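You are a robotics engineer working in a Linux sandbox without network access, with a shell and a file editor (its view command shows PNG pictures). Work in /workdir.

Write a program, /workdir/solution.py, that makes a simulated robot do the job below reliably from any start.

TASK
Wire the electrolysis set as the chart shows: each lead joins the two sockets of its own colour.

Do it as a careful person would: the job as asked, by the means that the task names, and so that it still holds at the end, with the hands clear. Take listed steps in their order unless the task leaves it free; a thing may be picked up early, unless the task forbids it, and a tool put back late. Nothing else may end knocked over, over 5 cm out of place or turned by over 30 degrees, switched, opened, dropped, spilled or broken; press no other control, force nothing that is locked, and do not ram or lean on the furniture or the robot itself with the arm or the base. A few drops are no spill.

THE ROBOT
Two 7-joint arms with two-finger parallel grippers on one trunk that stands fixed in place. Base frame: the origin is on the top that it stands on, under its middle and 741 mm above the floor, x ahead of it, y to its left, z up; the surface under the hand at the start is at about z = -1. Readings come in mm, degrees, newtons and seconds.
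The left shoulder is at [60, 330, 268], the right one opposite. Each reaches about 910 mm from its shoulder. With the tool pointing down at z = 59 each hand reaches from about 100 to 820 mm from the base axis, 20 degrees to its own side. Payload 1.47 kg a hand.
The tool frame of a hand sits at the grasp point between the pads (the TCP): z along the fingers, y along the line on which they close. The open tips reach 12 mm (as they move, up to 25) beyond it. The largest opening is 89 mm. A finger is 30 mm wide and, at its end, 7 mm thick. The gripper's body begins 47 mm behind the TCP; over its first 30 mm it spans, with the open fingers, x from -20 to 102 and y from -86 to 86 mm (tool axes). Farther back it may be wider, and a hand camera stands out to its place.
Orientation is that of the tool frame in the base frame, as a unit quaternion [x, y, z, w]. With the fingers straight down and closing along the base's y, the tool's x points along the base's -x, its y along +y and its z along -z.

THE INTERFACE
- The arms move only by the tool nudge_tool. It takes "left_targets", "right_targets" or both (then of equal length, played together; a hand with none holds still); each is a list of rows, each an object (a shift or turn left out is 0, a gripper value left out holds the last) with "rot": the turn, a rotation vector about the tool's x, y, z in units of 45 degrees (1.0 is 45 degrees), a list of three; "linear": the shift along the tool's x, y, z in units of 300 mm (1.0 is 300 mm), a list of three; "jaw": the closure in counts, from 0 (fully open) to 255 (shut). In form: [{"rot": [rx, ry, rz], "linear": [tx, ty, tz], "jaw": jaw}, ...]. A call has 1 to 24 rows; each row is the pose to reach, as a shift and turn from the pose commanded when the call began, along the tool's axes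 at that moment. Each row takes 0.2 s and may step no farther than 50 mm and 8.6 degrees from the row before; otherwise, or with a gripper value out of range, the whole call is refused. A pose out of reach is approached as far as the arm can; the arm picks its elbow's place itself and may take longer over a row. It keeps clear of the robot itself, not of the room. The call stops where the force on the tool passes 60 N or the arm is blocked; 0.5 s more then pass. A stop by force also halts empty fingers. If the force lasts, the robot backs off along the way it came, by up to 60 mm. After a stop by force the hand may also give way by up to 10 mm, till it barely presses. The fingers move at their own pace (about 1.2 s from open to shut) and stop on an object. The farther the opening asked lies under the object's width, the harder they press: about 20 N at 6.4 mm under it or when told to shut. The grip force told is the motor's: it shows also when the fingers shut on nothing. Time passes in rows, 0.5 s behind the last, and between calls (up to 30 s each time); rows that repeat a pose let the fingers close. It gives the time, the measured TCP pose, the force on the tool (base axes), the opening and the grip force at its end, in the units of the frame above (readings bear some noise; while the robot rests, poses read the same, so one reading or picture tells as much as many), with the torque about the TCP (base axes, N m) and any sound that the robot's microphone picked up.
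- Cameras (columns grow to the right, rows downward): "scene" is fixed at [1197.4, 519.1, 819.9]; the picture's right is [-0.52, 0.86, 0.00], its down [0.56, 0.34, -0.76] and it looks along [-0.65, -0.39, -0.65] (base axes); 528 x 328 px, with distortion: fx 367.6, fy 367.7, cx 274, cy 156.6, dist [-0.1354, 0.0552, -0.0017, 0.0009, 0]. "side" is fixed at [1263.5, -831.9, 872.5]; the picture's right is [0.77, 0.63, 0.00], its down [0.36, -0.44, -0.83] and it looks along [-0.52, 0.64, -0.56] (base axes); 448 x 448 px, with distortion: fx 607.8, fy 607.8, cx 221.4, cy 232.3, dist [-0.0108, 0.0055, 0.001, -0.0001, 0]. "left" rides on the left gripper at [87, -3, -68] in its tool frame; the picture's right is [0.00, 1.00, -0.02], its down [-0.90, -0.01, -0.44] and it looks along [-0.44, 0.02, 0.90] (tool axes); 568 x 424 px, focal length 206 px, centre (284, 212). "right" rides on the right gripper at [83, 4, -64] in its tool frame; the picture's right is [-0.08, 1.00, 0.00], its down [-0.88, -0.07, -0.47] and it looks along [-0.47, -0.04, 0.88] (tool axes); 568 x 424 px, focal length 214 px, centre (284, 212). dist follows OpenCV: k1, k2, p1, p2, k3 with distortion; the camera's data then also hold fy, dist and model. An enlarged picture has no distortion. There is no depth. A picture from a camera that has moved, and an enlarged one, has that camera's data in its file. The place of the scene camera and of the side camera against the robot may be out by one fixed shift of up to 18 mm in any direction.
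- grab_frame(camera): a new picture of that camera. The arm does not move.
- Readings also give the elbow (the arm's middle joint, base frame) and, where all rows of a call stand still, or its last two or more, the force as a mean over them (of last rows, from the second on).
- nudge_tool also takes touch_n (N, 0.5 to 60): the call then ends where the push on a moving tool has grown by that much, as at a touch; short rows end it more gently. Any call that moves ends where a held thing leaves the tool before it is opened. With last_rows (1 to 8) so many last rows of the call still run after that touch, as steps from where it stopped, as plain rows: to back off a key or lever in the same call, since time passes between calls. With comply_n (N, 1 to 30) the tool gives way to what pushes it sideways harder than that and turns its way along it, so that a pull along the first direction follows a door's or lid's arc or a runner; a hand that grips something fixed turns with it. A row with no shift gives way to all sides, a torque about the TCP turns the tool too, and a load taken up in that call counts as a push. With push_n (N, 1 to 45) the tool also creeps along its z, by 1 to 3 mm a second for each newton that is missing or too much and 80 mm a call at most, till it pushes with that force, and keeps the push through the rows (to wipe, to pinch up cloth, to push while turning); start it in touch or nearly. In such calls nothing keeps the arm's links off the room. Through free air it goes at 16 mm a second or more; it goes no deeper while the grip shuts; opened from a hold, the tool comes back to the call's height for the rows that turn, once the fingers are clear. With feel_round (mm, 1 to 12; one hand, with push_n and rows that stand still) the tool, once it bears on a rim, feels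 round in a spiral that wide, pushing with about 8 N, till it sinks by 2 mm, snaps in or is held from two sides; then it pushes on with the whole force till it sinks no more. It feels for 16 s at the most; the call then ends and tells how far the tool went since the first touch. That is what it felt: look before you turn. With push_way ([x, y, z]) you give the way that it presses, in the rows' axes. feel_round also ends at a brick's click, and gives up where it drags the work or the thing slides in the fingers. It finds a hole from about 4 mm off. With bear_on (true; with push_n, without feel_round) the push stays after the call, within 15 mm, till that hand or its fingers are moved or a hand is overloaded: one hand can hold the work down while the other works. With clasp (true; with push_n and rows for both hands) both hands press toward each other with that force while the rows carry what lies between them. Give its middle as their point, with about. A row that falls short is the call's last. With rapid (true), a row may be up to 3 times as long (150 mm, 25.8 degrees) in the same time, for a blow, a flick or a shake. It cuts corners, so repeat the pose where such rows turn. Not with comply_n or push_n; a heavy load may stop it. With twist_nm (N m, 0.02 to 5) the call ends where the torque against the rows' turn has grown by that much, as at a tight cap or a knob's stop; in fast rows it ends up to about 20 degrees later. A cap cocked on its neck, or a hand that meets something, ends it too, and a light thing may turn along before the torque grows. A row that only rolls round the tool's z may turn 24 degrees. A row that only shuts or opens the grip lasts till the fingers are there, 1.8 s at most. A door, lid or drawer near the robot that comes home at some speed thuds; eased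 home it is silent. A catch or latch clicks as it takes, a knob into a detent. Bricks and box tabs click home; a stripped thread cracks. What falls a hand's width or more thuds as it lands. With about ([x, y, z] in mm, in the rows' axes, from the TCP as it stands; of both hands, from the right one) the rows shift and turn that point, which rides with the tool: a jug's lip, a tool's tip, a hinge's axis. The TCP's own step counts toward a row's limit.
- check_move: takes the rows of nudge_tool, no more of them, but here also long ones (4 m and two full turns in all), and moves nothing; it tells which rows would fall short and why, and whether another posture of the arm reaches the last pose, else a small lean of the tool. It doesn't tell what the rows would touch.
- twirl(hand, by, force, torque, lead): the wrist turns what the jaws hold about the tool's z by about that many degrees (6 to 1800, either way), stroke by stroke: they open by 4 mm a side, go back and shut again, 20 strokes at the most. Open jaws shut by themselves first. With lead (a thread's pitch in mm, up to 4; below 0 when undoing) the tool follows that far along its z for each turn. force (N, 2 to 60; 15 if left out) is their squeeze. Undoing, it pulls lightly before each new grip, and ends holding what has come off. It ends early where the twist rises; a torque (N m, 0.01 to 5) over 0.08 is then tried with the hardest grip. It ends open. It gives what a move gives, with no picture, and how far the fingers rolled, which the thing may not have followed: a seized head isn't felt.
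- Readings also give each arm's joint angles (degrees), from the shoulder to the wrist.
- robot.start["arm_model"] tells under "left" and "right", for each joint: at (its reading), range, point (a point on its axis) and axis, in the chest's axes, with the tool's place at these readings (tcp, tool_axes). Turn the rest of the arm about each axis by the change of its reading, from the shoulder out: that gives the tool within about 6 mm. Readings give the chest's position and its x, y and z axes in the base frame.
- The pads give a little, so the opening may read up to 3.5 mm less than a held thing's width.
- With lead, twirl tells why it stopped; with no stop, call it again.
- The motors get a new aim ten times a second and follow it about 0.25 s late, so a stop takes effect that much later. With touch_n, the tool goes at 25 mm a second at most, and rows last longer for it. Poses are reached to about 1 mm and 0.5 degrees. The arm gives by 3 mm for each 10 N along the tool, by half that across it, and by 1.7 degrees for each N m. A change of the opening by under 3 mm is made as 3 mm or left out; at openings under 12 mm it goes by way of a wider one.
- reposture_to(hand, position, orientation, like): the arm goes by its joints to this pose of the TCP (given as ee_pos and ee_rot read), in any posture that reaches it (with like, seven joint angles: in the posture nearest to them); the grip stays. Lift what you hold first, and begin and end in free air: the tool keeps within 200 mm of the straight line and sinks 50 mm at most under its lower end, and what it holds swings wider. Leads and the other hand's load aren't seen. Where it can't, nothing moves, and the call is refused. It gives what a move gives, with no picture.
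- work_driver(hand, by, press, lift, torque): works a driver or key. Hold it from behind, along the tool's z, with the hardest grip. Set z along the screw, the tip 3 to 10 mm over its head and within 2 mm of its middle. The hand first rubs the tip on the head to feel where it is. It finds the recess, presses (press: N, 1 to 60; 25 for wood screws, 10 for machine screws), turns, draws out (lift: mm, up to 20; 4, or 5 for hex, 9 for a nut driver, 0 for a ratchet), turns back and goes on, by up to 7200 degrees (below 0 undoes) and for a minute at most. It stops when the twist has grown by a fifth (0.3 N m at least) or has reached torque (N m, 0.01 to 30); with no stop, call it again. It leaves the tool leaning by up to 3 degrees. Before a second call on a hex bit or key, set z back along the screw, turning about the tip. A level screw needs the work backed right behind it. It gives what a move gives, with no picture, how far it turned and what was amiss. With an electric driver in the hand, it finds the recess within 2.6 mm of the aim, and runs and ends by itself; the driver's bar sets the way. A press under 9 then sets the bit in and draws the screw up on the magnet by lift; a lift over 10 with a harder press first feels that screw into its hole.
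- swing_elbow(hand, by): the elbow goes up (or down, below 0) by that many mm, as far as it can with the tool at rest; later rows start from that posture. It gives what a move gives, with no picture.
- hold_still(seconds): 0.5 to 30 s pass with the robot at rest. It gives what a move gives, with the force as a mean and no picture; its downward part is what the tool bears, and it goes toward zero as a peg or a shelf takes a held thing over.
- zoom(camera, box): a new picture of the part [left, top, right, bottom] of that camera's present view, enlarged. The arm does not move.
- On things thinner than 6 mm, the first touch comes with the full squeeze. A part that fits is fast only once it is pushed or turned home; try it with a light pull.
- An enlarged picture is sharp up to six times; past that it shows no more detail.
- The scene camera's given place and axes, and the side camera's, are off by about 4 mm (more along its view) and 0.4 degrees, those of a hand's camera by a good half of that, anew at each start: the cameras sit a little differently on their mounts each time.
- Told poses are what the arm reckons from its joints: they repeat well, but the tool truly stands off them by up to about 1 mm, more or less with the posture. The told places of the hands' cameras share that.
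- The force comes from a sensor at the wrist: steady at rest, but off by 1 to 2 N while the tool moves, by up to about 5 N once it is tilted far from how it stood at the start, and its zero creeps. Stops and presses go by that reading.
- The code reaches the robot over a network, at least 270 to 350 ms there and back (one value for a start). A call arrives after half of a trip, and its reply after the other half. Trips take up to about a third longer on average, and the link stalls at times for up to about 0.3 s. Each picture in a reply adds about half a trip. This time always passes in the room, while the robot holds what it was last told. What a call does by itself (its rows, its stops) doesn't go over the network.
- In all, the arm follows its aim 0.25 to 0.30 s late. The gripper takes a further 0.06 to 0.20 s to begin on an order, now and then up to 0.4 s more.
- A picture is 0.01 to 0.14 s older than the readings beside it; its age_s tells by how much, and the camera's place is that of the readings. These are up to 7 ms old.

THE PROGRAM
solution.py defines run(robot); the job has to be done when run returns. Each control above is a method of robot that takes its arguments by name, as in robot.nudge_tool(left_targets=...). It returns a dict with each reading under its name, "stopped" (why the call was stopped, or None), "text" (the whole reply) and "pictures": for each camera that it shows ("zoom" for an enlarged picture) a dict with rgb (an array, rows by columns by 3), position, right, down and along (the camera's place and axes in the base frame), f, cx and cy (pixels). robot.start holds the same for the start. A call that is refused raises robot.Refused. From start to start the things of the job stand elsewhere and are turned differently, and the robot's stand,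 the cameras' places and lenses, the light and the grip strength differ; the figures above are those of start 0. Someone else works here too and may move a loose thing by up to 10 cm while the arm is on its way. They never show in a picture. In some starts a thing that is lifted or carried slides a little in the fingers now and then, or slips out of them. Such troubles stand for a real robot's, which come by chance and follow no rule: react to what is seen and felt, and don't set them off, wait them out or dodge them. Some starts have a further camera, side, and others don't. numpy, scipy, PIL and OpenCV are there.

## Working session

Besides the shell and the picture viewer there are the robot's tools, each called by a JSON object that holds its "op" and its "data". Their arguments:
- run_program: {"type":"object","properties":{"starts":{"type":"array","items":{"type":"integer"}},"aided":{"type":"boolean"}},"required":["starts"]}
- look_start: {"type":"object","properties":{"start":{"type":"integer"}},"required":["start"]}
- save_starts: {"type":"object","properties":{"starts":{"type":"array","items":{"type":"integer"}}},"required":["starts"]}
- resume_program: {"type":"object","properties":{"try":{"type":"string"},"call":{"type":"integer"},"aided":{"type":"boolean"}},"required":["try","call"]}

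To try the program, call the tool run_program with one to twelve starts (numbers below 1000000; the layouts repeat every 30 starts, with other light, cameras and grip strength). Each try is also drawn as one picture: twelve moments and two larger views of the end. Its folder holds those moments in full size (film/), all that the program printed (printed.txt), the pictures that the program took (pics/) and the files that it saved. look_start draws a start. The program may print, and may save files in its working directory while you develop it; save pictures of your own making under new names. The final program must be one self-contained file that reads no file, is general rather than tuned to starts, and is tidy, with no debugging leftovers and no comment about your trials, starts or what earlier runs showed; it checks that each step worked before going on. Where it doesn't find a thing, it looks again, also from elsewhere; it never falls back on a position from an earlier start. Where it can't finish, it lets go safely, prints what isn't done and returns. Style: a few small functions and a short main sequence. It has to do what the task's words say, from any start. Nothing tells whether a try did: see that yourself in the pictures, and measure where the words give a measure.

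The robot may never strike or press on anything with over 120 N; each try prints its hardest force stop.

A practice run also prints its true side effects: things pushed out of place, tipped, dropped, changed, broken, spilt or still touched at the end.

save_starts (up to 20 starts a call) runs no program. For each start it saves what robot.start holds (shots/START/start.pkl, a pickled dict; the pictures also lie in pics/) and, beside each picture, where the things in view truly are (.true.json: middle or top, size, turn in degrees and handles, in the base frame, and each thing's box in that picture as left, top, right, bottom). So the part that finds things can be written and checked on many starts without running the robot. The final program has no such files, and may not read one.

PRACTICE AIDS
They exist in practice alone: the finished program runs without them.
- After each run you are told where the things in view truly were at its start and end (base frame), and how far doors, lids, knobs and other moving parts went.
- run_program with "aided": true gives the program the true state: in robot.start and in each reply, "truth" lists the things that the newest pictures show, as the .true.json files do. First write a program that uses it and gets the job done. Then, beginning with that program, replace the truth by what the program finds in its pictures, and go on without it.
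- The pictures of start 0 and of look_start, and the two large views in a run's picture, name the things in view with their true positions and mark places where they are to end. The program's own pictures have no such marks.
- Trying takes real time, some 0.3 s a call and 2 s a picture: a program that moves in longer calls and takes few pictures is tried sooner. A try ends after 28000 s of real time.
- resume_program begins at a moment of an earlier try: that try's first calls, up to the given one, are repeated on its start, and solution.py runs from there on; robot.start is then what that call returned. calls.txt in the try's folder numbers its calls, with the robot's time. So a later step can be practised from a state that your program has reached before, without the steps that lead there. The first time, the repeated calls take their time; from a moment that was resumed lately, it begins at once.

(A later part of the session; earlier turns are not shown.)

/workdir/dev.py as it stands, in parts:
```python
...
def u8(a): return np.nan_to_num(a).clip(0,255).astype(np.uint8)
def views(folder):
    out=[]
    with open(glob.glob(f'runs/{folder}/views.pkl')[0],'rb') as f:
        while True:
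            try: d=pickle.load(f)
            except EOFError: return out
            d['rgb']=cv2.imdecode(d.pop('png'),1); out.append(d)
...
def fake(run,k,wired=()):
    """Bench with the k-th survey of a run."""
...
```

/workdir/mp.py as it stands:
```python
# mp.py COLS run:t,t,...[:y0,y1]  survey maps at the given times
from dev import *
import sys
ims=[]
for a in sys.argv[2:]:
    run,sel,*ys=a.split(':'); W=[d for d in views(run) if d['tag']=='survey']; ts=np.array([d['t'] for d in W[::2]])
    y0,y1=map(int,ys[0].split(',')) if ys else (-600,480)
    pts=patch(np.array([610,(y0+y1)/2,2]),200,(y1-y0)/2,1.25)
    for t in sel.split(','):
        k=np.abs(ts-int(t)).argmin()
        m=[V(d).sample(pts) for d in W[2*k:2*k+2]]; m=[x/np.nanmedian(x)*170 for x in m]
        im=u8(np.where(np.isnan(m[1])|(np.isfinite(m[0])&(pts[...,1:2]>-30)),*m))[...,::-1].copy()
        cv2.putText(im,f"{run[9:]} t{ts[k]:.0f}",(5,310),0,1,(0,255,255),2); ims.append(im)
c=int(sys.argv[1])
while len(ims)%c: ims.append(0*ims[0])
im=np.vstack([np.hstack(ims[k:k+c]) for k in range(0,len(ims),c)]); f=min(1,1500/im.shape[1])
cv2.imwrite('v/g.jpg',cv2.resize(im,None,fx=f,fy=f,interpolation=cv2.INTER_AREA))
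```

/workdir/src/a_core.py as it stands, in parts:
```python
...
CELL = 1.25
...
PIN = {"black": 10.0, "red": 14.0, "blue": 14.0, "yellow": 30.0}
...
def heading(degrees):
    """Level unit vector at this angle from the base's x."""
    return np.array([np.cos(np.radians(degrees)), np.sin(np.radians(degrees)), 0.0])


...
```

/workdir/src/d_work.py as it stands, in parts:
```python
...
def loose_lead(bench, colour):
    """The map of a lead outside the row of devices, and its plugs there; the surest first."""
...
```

View /workdir/v/g.jpg

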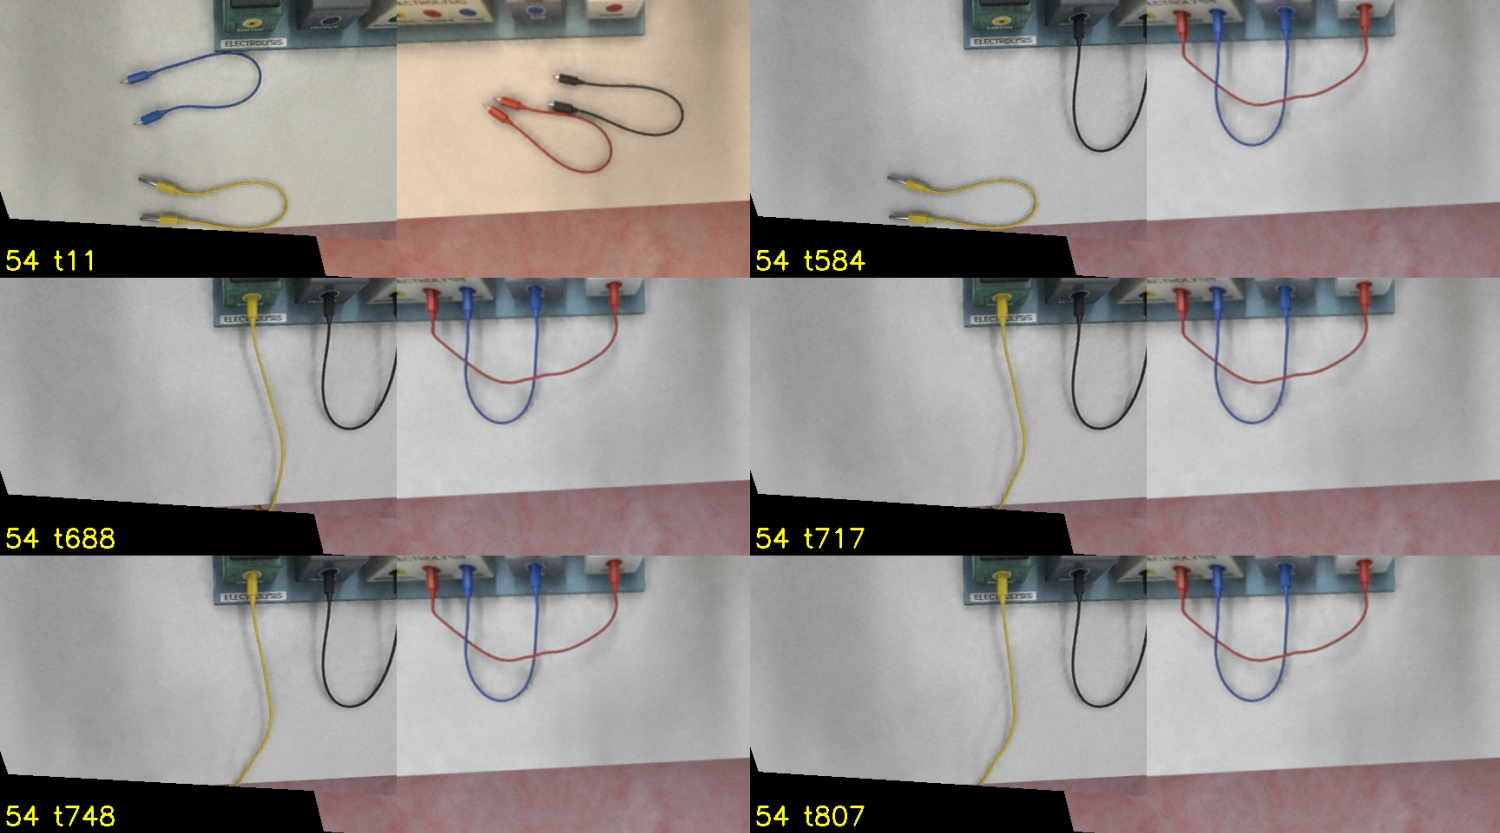

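View /workdir/runs/029_start54/film.png

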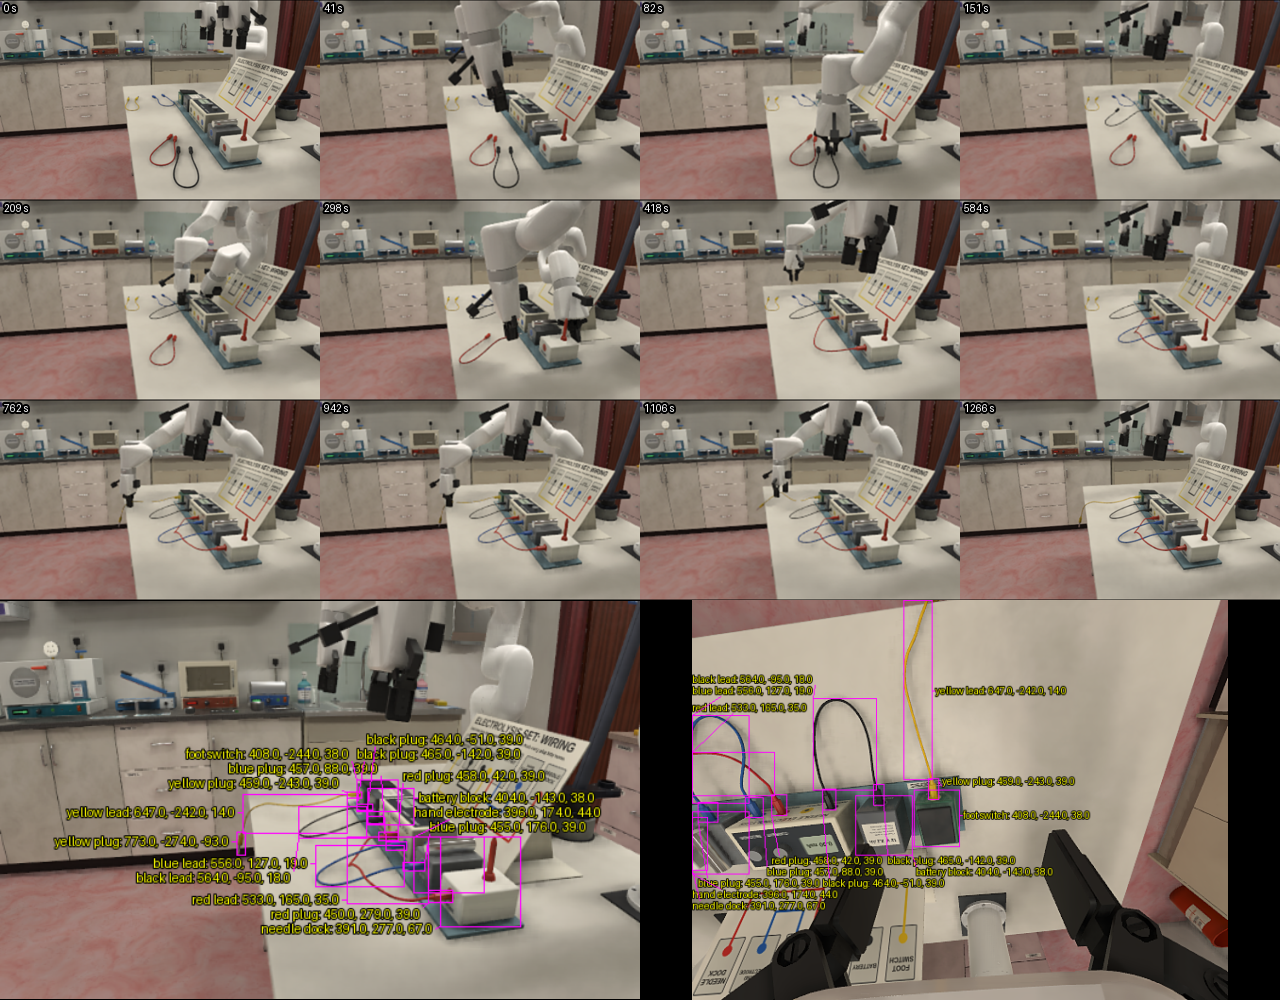

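```bash
cd /workdir && awk '$1>=835' runs/029_start48/log.txt | grep -v " view " | cut -c1-230; python3 mp.py 2 029_start48:545,585,630,660,840,880,920,1100
```

```text
  840 plug yellow 0.82 [ 572.5 -151.2    1.6] 140.0 clutter 0.12
  840 PLAN yellow right 3 [ 572.5 -151.2    1.6] True
  848 socket [448.6 -44.7  38.5] 10.69 11.52 0.04 0.37 0.07
  852 fine 0.92 [ 573.5 -149.8    1.6] 136.0
  864 pinch right [ 580.9 -157.3   24.8  -44.    -0.    -0.1] gap 4.3 width 14.5
  868   >> right [ 576. -137.   62.  -36.    2.   -0.] stopped in row 4 (right hand): the force on the tool changed by as much as was asked; the commanded pose now l
  877 TROUBLE a lead caught on something or slipped out of the fingers
  880 plug yellow 0.83 [ 566.2 -142.5    1.6] 140.0 clutter 0.12
  880 PLAN yellow right 3 [ 566.2 -142.5    1.6] True
  887 socket [448.5 -44.9  38.4] 10.79 11.49 0.03 0.38 -0.16
  891 fine 0.91 [ 566.8 -141.     1.6] 136.0
  900   >> right [ 575. -148.   26.  -44.    0.   -0.] stopped in row 2 (right hand): the held thing left the tool; the commanded pose is now the measured one
  900 pinch right [ 574.8 -148.5   26.   -43.6    0.1   -0. ] gap 4.2 width 14.0
  916 TROUBLE a lead caught on something or slipped out of the fingers
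  920 plug yellow 0.83 [ 555.  -147.5    1.6] 130.0 clutter 0.0
  920 PLAN yellow right 3 [ 555.  -147.5    1.6] True
  929 socket [448.7 -44.8  38.5] 10.78 11.54 0.04 0.38 0.23
  934 fine 0.92 [ 555.5 -147.     1.6] 136.0
  942 pinch right [ 562.9 -154.2   21.2  -44.    -0.1    0. ] gap 0.5 width 13.6
  958 NOTE covered 4.32
  967 held 6.07 3.08 [-20.8   0.   20.2] -1
  982 backed 7.48 0.37 [-0.6  0.2  0.6]
  984 hole [0.  0.4 0.8] 0.23
  986 push 0.0 -2.92 0.07 0.27 [0. 0. 0.] [-0.6  0.2  0.6] 0.0 13.6 False
  987 push 0.31 -1.21 -0.48 -0.33 [ 0.3  0.1 -0.1] [-0.2  0.1  0.4] 0.1 13.6 False
  988 push 0.41 1.43 0.57 -0.03 [ 0.4  0.1 -0.1] [-0.3  0.1  0.5] 0.0 13.6 False
  990 push 3.04 2.9 0.27 0.07 [ 3.   0.5 -1.8] [-0.2 -0.1  0.4] 0.1 13.6 False
  992 push -0.45 6.9 0.54 1.07 [-0.4 -0.3 -1.8] [-2.9  0.5  1.1] 0.6 13.6 False
  993 push 2.26 7.92 0.55 0.87 [ 2.3  0.  -3.5] [-2.9  0.4  1. ] 0.6 13.6 False
  995 push 2.56 10.98 0.17 0.77 [ 2.7 -0.5 -3.1] [-4.9  1.2  1.8] 0.6 13.6 False
  996 push 4.73 13.35 0.33 0.77 [ 4.8  0.1 -2.5] [-5.   1.1  1.9] 0.6 13.6 False
  998 push 3.56 18.88 0.19 0.77 [ 3.6  0.1 -2.7] [-4.   1.1  1.3] -0.7 13.6 False
  999 push 7.24 21.39 0.43 0.37 [ 7.1  1.4 -4.1] [-3.4 -0.2  2.9] -0.7 13.6 False
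 1000 push 10.36 22.71 0.75 0.57 [10.2  1.8 -4.5] [-3.9 -0.3  2.9] 0.2 13.6 False
 1002 push 10.71 25.79 0.86 0.77 [10.6  1.6 -2.8] [-4.  -0.2  3.2] 0.3 13.6 False
 1004 push 12.59 29.0 1.14 0.47 [12.3  2.7 -4.2] [-5.7 -1.1  5.3] 0.4 13.6 False
 1005 push 16.44 29.43 1.51 0.57 [16.2  2.8 -4.7] [-7.2 -0.1  6.2] 1.3 13.6 False
 1006 push 20.45 29.74 2.07 0.47 [20.4  2.2 -5.3] [-11.9   0.1   9.1] 2.3 13.6 False
 1008 push 24.75 30.62 2.22 0.47 [24.4  4.2 -6.1] [-15.8   0.8  10.9] 3.2 13.6 False
 1009 push 31.49 30.76 2.52 0.07 [30.8  6.6 -7.1] [-21.    0.1  12.1] 3.6 14.0 False
 1011 push 34.51 30.63 3.64 0.17 [34.1  5.4 -7. ] [-24.1   0.6  13.3] 5.7 14.0 False
 1012 push 38.19 30.93 3.89 0.07 [37.7  6.2 -7.6] [-25.8   0.   13.8] 6.7 14.0 False
 1014 push 39.49 32.54 4.27 -0.23 [39.   6.3 -7. ] [-27.   -0.5  14.2] 7.8 14.0 False
 1016 eased [-3.3 -0.8 -0.2] 4.17 0.17 [-5.7 -1.3  1.9]
 1022 NOTE boot 7.1
 1022 push 0.0 23.0 0.0 0.0 [0. 0. 0.] [-5.7 -1.3  1.9] 0.0 7.1 False
 1024 push 5.0 24.78 1.09 -0.4 [4.9 1.  0. ] [-0.5 -0.3  0.5] -0.6 7.1 False
 1025 push 8.35 25.21 2.5 -0.5 [8.5 0.  0.1] [-1.9 -0.1  0.5] 0.7 7.1 False
 1027 push 11.79 25.59 4.25 -0.5 [12.1 -0.5  0.1] [-8.1  1.3  3.1] 2.9 7.1 False
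 1028 push 16.92 25.54 5.4 -0.8 [17.2  0.1 -0.1] [-12.4  -0.6   1.9] 4.2 7.1 False
 1030 push 23.02 25.53 6.49 -1.3 [23.2  1.2 -3.3] [-19.8  -0.3   4.3] 5.4 7.1 False
 1031 push 27.81 25.68 7.52 -1.7 [27.8  2.7 -4.1] [-26.8  -1.2   4.5] 6.2 7.1 False
 1033 push 32.12 26.28 8.69 -2.2 [ 32.2   2.6 -10.5] [-29.6  -0.7   5.5] 7.4 7.6 False
 1034 push 34.46 26.71 9.79 -2.3 [ 34.6   2.5 -10.5] [-31.   -1.2   5.5] 8.6 7.6 False
 1036 push 37.23 27.47 10.91 -2.3 [ 37.4   2.6 -10.5] [-32.9  -1.8   6. ] 9.9 7.6 False
 1037 push 38.63 29.25 11.66 -1.9 [ 38.9   2.2 -10.4] [-34.2  -2.3   6.7] 11.0 8.1 False
 1038 push 39.83 31.48 11.71 -1.8 [ 39.9   3.4 -10. ] [-35.   -2.5   6.6] 11.7 8.7 False
 1040 push 43.52 31.71 12.65 -2.0 [43.6  3.7 -9.4] [-37.7  -2.9   7.4] 13.4 8.7 False
 1042 push 46.03 31.94 13.35 -2.5 [46.1  4.  -8.4] [-39.3  -3.2   7.8] 14.8 8.7 False
 1044 eased [-2.7 -0.4 -2.2] 13.96 -1.3 [-3.4 -1.7  1.5]
 1055 NOTE plugged 1.0 1.0 1.0 1.0 1.0 1.0 1.0 1.0
```

View /workdir/v/g.jpg

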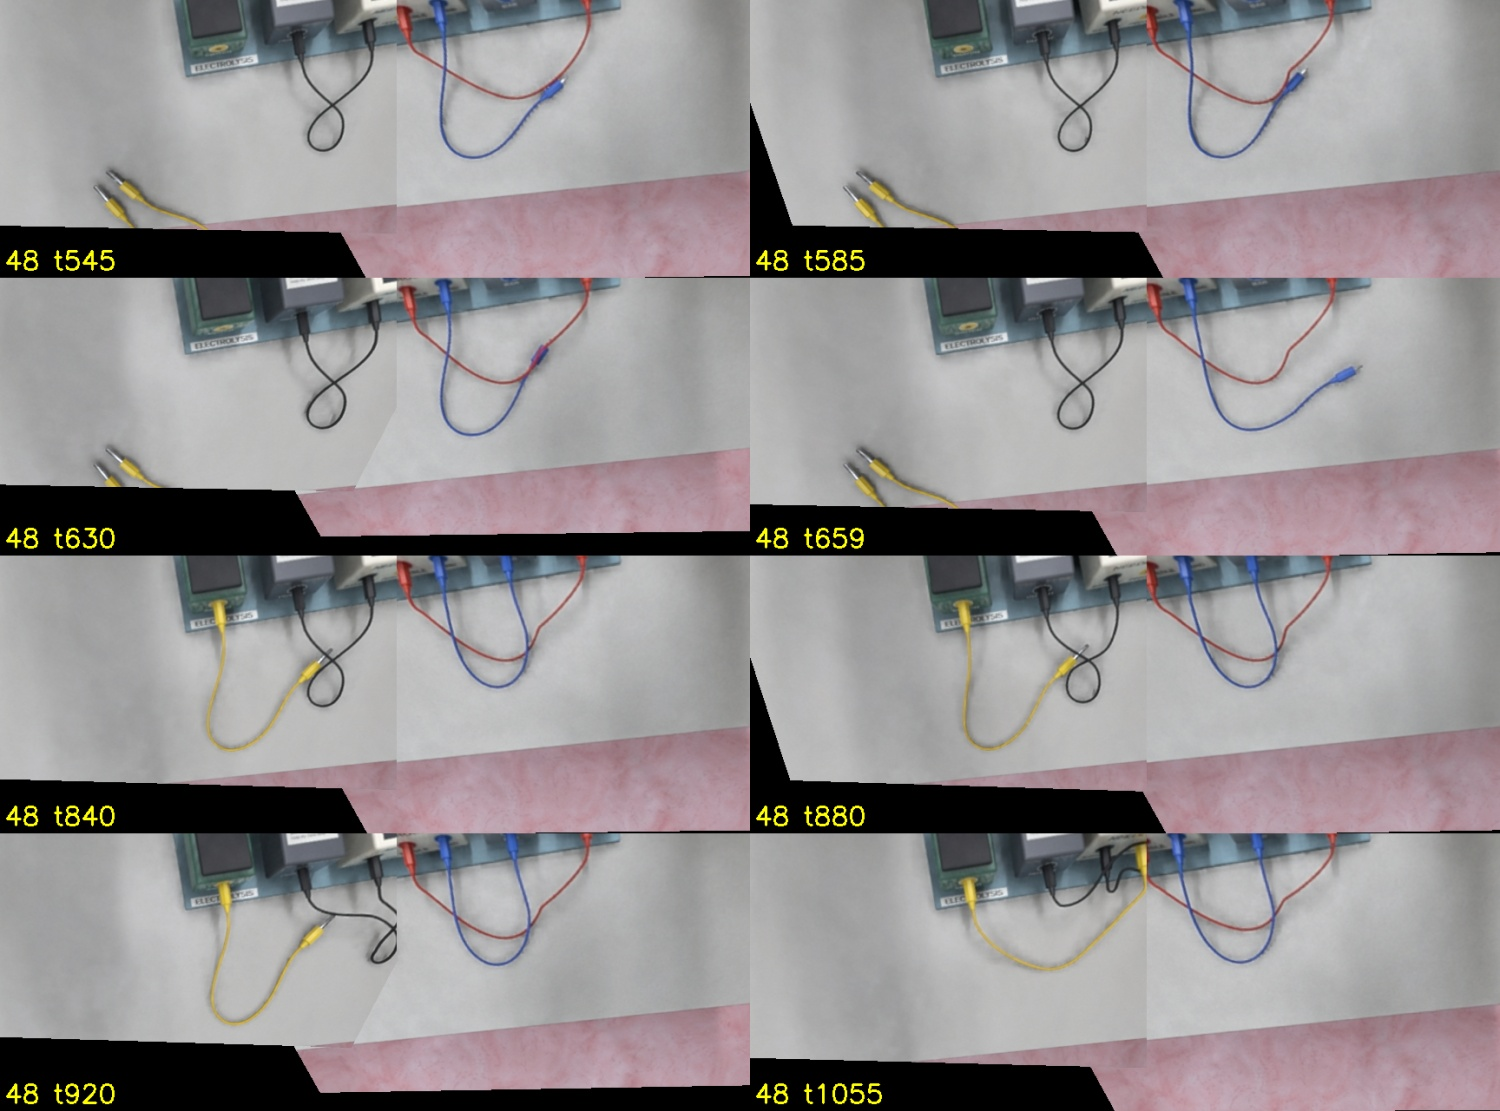

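View /workdir/runs/029_start48/film.png

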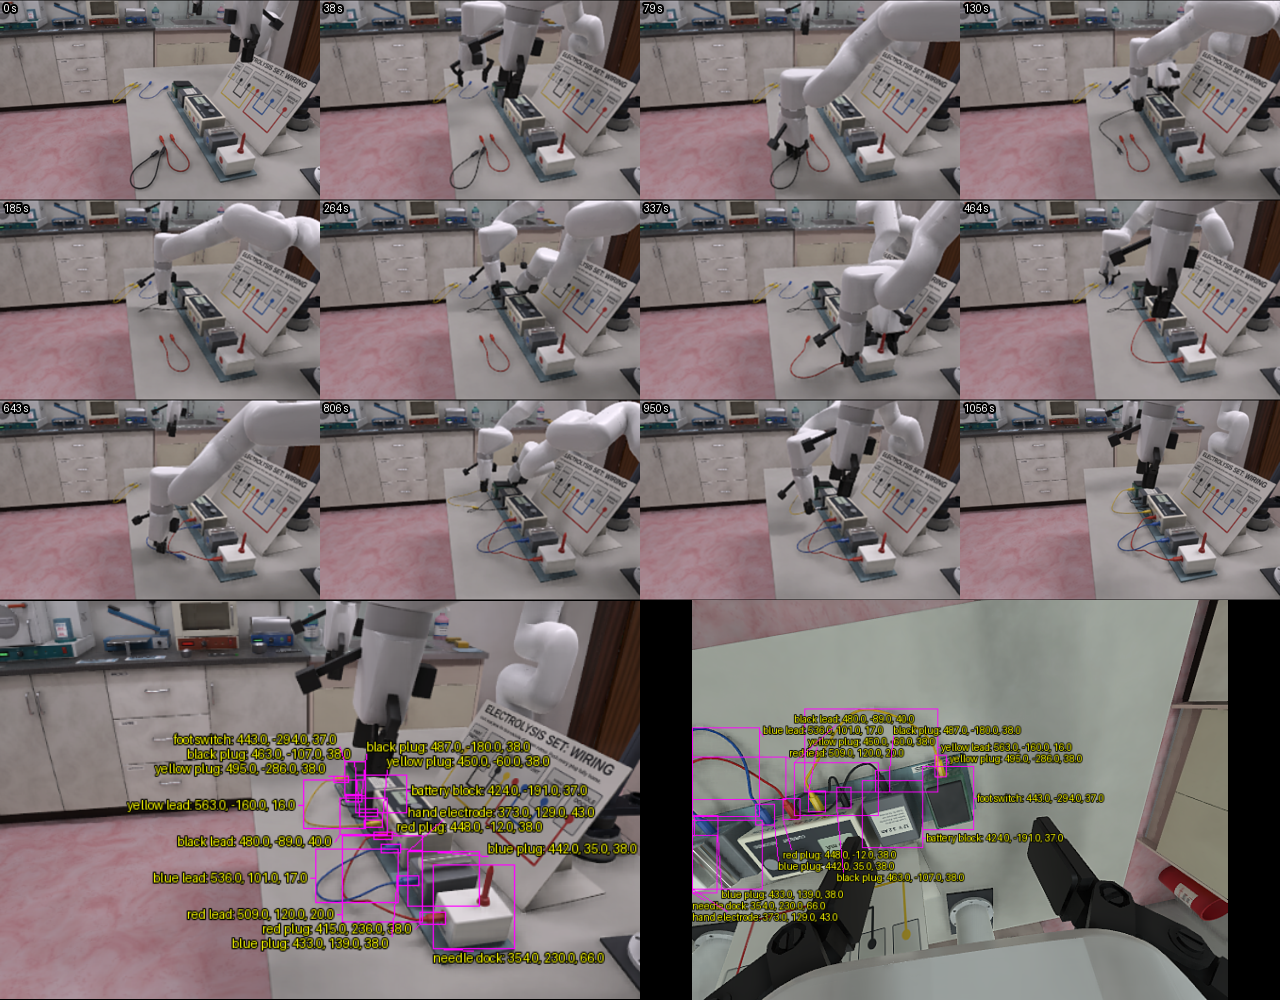

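```bash
cd /workdir; echo "covered values (final fit) >0.3:"; grep -h " held " runs/02[4-9]*/log.txt | awk '{print $3}' | sort -n | awk '{a[NR]=$1} END{print NR" values"; for(i=1;i<=NR;i++) if(a[i]>0.3) printf "%s ", a[i]; print ""}'; grep -A4 "NOTE covered" runs/02[4-9]*/log.txt | grep "covered\|held"; echo; echo "gap 2..5 picks:"; python3 sm.py -a '02[0-9]*' | grep "^==\|gap[2-5] " | grep -B1 "gap[2-5] " | grep -v "^--" | sed 's/\[>> [^]]*\][^]]*\]/>>/g' | cut -c1-190
```

```text
covered values (final fit) >0.3:
155 values
right right right right 0.31 0.34 3.93 5.29 6.07 6.95 
runs/029_start48/log.txt:  958 NOTE covered 4.32
runs/029_start48/log.txt-  967 held 6.07 3.08 [-20.8   0.   20.2] -1
runs/029_start54/log.txt:  531 NOTE covered 2.63
runs/029_start54/log.txt-  541 held 0.0 3.4 [-22.5   0.   20.5] 1

gap 2..5 picks:
== 025_start12 9 steps
56 bla l2 (551,136) gap5 w14 held(-22,23,1) P(10mm,8N,S) e(-0.2,-0.5)
511 yel r0 (579,-432) gap5 w14 held(-24,24,0) P(30mm,9N,S) e(-0.2,-0.3)
== 025_start26 17 steps
1077 blu l6 (509,115) gap3 w14 held(-21,24,-6 s2.5) P(16mm,17N) e(4.3,-11.0) [boot 1.9]
== 025_start47 15 steps
136 blu f9 (589,-404) gap4 w13 [5 15] >> [T: a lead slipped out of the fingers]
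392 bla r2 (626,42) gap4 w13 held(-22,24,0) P(10mm,13N,S) e(1.1,-0.3)
720 blu l6 (580,-84) gap3 w3 [T: the blue plug could not be gripped]
748 blu r6 (645,-132) relay gap4 w13
== 026_start13 25 steps
391 bla r1 (522,-276) [land 0 4 land -44 5 land 24 4 land 0 4] gap4 w13 held(-20,24,-22) [T: the black plug sat badly in the fingers]
450 bla r1 (586,-201) [land 28 4 land -32 4 land 0 4] gap4 w13 held(-20,24,-8) P(9mm,10N,S) e(-0.0,-0.1)
657 DRAW red r (536,-204) [land 0 5] gap5 w2
== 026_start5 39 steps
531 blu l6 (590,28) [land 40 2] gap2 w8 [T: the blue plug could not be gripped]
1250 DRAW red l (525,11) [land 0 4] gap4 w3 [T: the left hand did not get to its place]
1273 DRAW red l (525,11) [land 0 4] gap4 w3 [T: the left hand did not get to its place]
1327 DRAW red l (525,6) [land 0 4] gap4 w2 [T: the left hand did not get to its place]
1351 DRAW red l (525,6) [land 0 4] gap4 w2 [T: the left hand did not get to its place]
1398 DRAW red l (525,2) [land 0 4] gap4 w2 [T: the left hand did not get to its place]
1422 DRAW red l (525,6) [land 0 3] gap3 w2 [T: the left hand did not get to its place]
1475 DRAW blu l (611,44) [land 0 4] gap4 w4 >> [T: the left hand did not get to its place]
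1502 DRAW blu l (612,38) [land 0 5] gap5 w0 [T: the blue cable could not be gripped plugged 0.0 0.0 1.0 1.0 0.0 0.2 1.0 1.0]
== 029_start41 10 steps
404 blu r5 (642,-345) relay gap4 w14
547 blu r5 (688,-19) relay gap4 w14
== 029_start48 14 steps
545 blu l6 (538,198) gap4 w15 >> [>> left [549. 184. 60. -17. 3. 0.] stopped in row 3 (left hand): the force on the tool changed b
585 blu l6 (526,185) [land 56 4 shift -6 shift -2] gap4 w14 >> [>> left [545. 181. 60. -9. 3. 0.] stopped in row 4 (left hand): th
840 yel r3 (572,-151) gap4 w14 >> [T: a lead caught on something or slipped out of the fingers]
880 yel r3 (566,-142) >> gap4 w14 [T: a lead caught on something or slipped out of the fingers]
== 029_start52 9 steps
501 blu r6 (594,-152) relay [land 0 14 land 32 8 land -52 4 lost] gap4 w2 [T: the blue plug could not be gripped]
== 029_start59 10 steps
160 bla r1 (564,-202) gap4 w14 held(-18,24,1) P(9mm,8N,S) e(1.4,1.3)
== 029_start69 13 steps
62 bla l2 (541,222) gap4 w14 held(-21,24,1) P(11mm,11N,S) e(0.2,0.9)
156 bla l1 (594,189) relay gap4 w14
562 blu r6 (526,-234) relay gap4 w13 >> [T: a lead caught on something or slipped out of the fingers]
```

```bash
cd /workdir && cat dev.py ed.py smoke.py mk.sh; grep "view" runs/029_start48/log.txt | awk '$1>=925 && $1<=990'
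```

```text
import pickle,glob,numpy as np,cv2,os
np.set_printoptions(precision=2,suppress=True,linewidth=170)
for f in sorted(glob.glob('src/[a-z]_*.py')): exec(compile(open(f).read(),f,'exec'))
def P(d): return Picture(dict(d,position=d['eye'],right=d['frame'][:,0],down=d['frame'][:,1],along=d['frame'][:,2]),d.get('cast',1))
def data(pat='012_*'): return {f.split('start')[1].split('/')[0]:pickle.load(open(f,'rb')) for f in sorted(glob.glob(f'runs/{pat}/data.pkl'))}
def u8(a): return np.nan_to_num(a).clip(0,255).astype(np.uint8)
def views(folder):
    out=[]
    with open(glob.glob(f'runs/{folder}/views.pkl')[0],'rb') as f:
        while True:
            try: d=pickle.load(f)
            except EOFError: return out
            d['rgb']=cv2.imdecode(d.pop('png'),1); out.append(d)
def V(d): return P(d)
def log(*a): pass
def fake(run,k,wired=()):
    """Bench with the k-th survey of a run."""
    import re
    W=[d for d in views(run) if d['tag']=='survey']; k%=len(W)//2
    b=Bench.__new__(Bench); b.withdraw=lambda *a:0; b.hands=[]
    txt=open(f'runs/{run}/log.txt').read()
    m=re.findall(r'calibrated .*\] (\S+)',txt); b.table=float(m[-1]) if m else -3
    for d,s in zip(W[2*k:2*k+2],(1,-1)):
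        h=Hand.__new__(Hand); h.side=s; h.shoulder=np.array([60,330.*s,268]); h.name=d['hand']; h.pose=h.aim=d['pose']; h.cast=np.ones(3); h.look=lambda *a,d=d:V(d); b.hands.append(h)
    b.sockets=[Socket({c[:3]:c for c in PIN}[c],np.array([float(x),float(y),b.table+43]),0) for c,x,y in re.findall(r'(\w\w\w)\[ *(\S+) +(\S+) *\]',''.join(l for l in txt.split('\n') if ' sockets ' in l))]
    for i in wired: b.sockets[i].wired=True
    b.survey((0,b.hands[0].pose[1]-230)); return b
DB={}
def sub(f,pairs):
    s=open(f).read()
    for a,b in pairs:
        assert s.count(a)==1,(f,s.count(a),a)
        s=s.replace(a,b)
    open(f,'w').write(s)
def fn(f,name,new):
    """replace a top-level function"""
    import re
    s=open(f).read(); m=re.search(r'^(def|class) '+name+r'\b.*?(?=^(def|class) |\Z)',s,re.S|re.M); assert m,name
    open(f,'w').write(s[:m.start()]+(new.strip('\n')+'\n\n\n' if new else '')+s[m.end():])
exec(open('dev.py').read())
import sys
run=sys.argv[1]; W=views(run); b=fake(run,1); used=set(); DB.update(t=0,snap=lambda h:0)
def travel(routes,step=45,width=None,**o):
    for h,s in routes.items():
        h.path(s,step); h.aim=s[-1].copy(); h.pose=s[-1].copy(); h.snapped=True
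        if width is not None: h.width=max(width,13)
    return not (o.get('touch_n')==1.8)
def look(h,*a):
    tag=sys._getframe(1).f_code.co_name
    i=next(i for i,d in enumerate(W) if d['tag']==tag and i not in used); used.add(i); return V(W[i])
_sv=side_views
def side_views(h,v):
    from sv import sides
    _sv(h,v); vs=[s[2] for s in sides([run])[:3]]
    for v in vs: v.eye=v.eye-finger_shift(v,13.3)
    return vs
Hand.look=look
for h in b.hands: del h.look; h.table=b.table; h.force=np.zeros(3); h.width=89
def log(*a):
    if a[0] in('PLAN','DRAW','TROUBLE') or 'NOTE' in a[0]: print(*a)
print(attempt(advance,b,'black',[]),[s.wired for s in b.sockets]); print(attempt(draw_out,b,'red',*loose_lead(b,'red')))
cat src/[a-z]_*.py src/debug.py $1 > solution.py && python3 -m py_compile solution.py
  926 view 101 measure right
  929 view 102 measure right
  934 view 103 look_down right
  955 view 104 side_views left
  956 view 105 side_views left
  958 view 106 side_views left
  964 view 107 side_views left
  966 view 108 side_views left
  967 view 109 side_views left
  984 view 110 line_up right
```

```bash
cd /workdir && cat > t18.py <<'E'
# t18.py run i,j,k  raw views
from dev import *
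import sys
ims=[]
for a in sys.argv[1:]:
    run,sel=a.split(':'); W=views(run)
    for i in map(int,sel.split(',')):
        im=cv2.resize(u8(W[i]['rgb']/np.median(W[i]['rgb'])*140)[...,::-1],(480,358),interpolation=cv2.INTER_AREA); cv2.putText(im,f"{run[9:]} #{i} t{W[i]['t']:.0f}",(5,25),0,.7,(0,255,255),2); ims.append(im)
while len(ims)%3: ims.append(0*ims[0])
cv2.imwrite('v/g.jpg',np.vstack([np.hstack(ims[k:k+3]) for k in range(0,len(ims),3)]))
E
grep "look_down" runs/029_start48/log.txt | awk '$1>=545' | tr '\n' ';'; grep "look_down" runs/029_start69/log.txt | awk '$1>=545 && $1<700' | tr '\n' ';'; python3 t18.py 029_start48:$(grep "look_down" runs/029_start48/log.txt | awk '($1>=545 && $1<605)||($1>840 && $1<860){printf "%s,",$3}')103,106,109,110 029_start69:$(grep "look_down" runs/029_start69/log.txt | awk '$1>=560 && $1<615{printf "%s,",$3}' | sed 's/,$//')
```

```text
  554 view 60 look_down left;  595 view 65 look_down left;  606 view 66 look_down left;  608 view 67 look_down left;  635 view 70 look_down left;  669 view 75 look_down left;  743 view 84 look_down right;  852 view 93 look_down right;  891 view 98 look_down right;  934 view 103 look_down right;  568 view 58 look_down right;  611 view 63 look_down left;  622 view 64 look_down left;  650 view 69 look_down left;  661 view 70 look_down left;  682 view 73 look_down right;
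```

View /workdir/v/g.jpg

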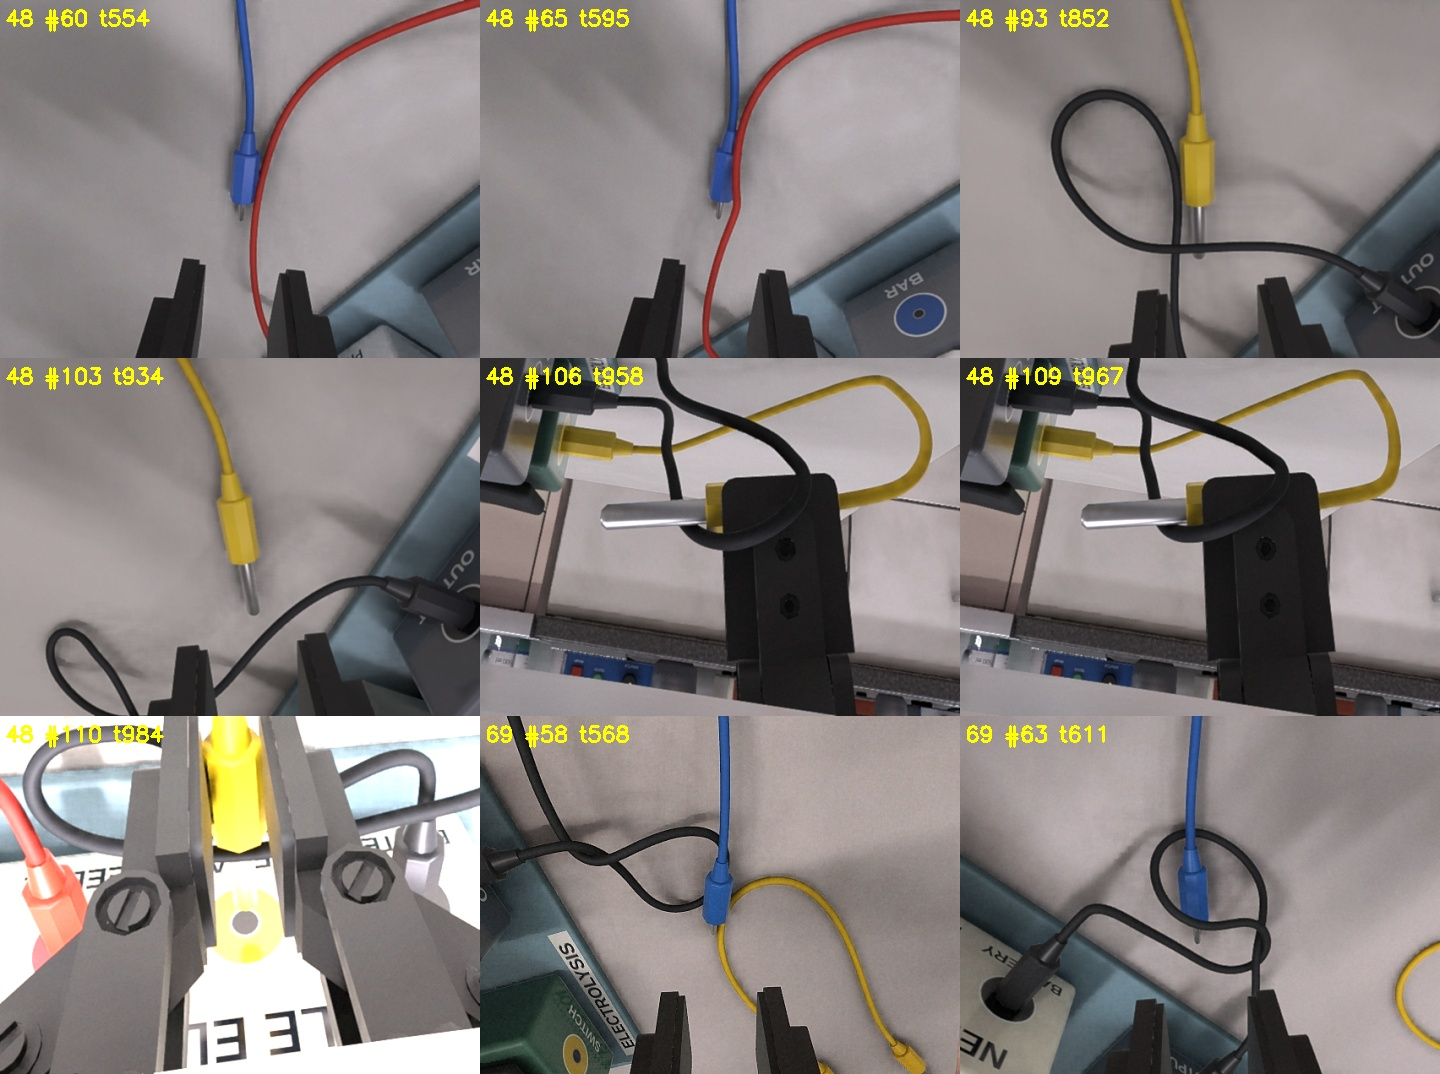

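```bash
cd /workdir && rm -rf src_v6 && cp -r src src_v6 && cat > t19.py <<'E'
from dev import *
import sys
def bend(lead, cell, direction, trace):
    """By how many degrees a cable turns to the left, followed from a cell of its map in this direction."""
    turn, swerves = 0, np.arange(-32, 33, 4)
    for _ in range(int(280 / 8 / CELL)):
        ways = np.array([heading(direction + turn + swerve)[:2] for swerve in swerves])
        seen = ndimage.map_coordinates(lead, (cell + np.multiply.outer(np.arange(3, 13), ways)).T, order=1).mean(1)
        best = np.argmax(seen - (swerves / 90) ** 2)
        turn, cell = turn + swerves[best], cell + 8 * ways[best]
        trace.append(cell)
    return turn
ims=[]
for f in sorted(glob.glob('runs/02[4-9]*/views.pkl')):
    run=f.split('/')[1]
    if run[:3] in('026','027'): continue
    try: b=fake(run,1)
    except Exception as e: print(run,e); continue
    im=u8(b.map)[...,::-1].copy()
    for c in PIN:
        lead,plugs=loose_lead(b,c)
        for p,col in zip(plugs[:2],((0,255,0),(255,0,255))):
            tr=[]; t=bend(lead,(p.place-22*heading(p.direction)-b.points[0,0])[:2]/CELL,p.direction+180,tr)
            for q in tr: cv2.circle(im,(int(q[1]),int(q[0])),2,col,-1)
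            q=(p.place-b.points[0,0])/CELL
            print(run,c,t,round(p.curl,1),end=' | ')
        print()
    ims.append(im[20:330,100:924])
while len(ims)%3: ims.append(0*ims[0])
im=np.vstack([np.hstack(ims[k:k+3]) for k in range(0,len(ims),3)]); cv2.imwrite('v/g.jpg',cv2.resize(im,None,fx=.7,fy=.7,interpolation=cv2.INTER_AREA))
E
python3 t19.py | awk '{printf "%s %s %s/%s %s/%s", (NR%4==1?substr($1,10):""), substr($2,1,3), $3,$4,$8,$9; printf (NR%4?" |":"\n")}'
```

```text
12 bla 200/1.0 -208/-1.0 | red 156/1.0 -140/-1.0 | blu 180/1.0 -200/-1.0 | yel 196/1.0 -212/-1.0
26 bla -152/-1.0 184/1.0 | red -204/-1.0 184/1.0 | blu 36/1.0 -12/-1.0 | yel 180/1.0 -168/-1.0
47 bla -152/-1.0 152/1.0 | red -180/-1.0 168/1.0 | blu -12/-1.0 4/-1.0 | yel -24/-1.0 12/1.0
5 bla 200/-1.0 16/0.0 | red 200/1.0 -184/-1.0 | blu 164/1.0 -184/-1.0 | yel 196/1.0 -180/-1.0
13 bla -176/0.1 188/1.0 | red -188/-0.3 248/1.0 | blu -216/0.4 208/-1.0 | yel -192/-1.0 176/1.0
5 bla 200/-1.0 8/0.0 | red 200/1.0 -184/-1.0 | blu -184/-1.0 164/1.0 | yel 192/1.0 -180/-1.0
40 bla -164/1.0 184/1.0 | red 220/1.0 -184/-1.0 | blu 188/1.0 -188/-1.0 | yel -184/-1.0 196/1.0
41 bla -176/-1.0 184/1.0 | red 180/1.0 -180/-1.0 | blu 244/-0.9 -240/-0.7 | yel -136/-1.0 196/1.0
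44 bla -180/-1.0 184/1.0 | red -188/-1.0 180/1.0 | blu 192/-0.7 -232/-1.0 | yel 212/1.0 -196/-1.0
48 bla 208/1.0 -200/1.0 | red 196/1.0 -192/-1.0 | blu -172/-1.0 168/1.0 | yel 12/-1.0 12/1.0
52 bla -144/-1.0 128/1.0 | red -172/-1.0 168/1.0 | blu 200/1.0 -204/-1.0 | yel 184/1.0 -196/-1.0
54 bla -196/-1.0 188/1.0 | red -200/-1.0 212/1.0 | blu 176/1.0 -200/-1.0 | yel -168/1.0 196/1.0
59 bla 192/1.0 -192/-1.0 | red 184/-1.0 -188/-1.0 | blu 192/1.0 -196/-1.0 | yel -168/-1.0 196/1.0
69 bla -196/1.0 200/1.0 | red 228/-1.0 -196/1.0 | blu 188/1.0 -196/-1.0 | yel 180/1.0 -192/-1.0
```

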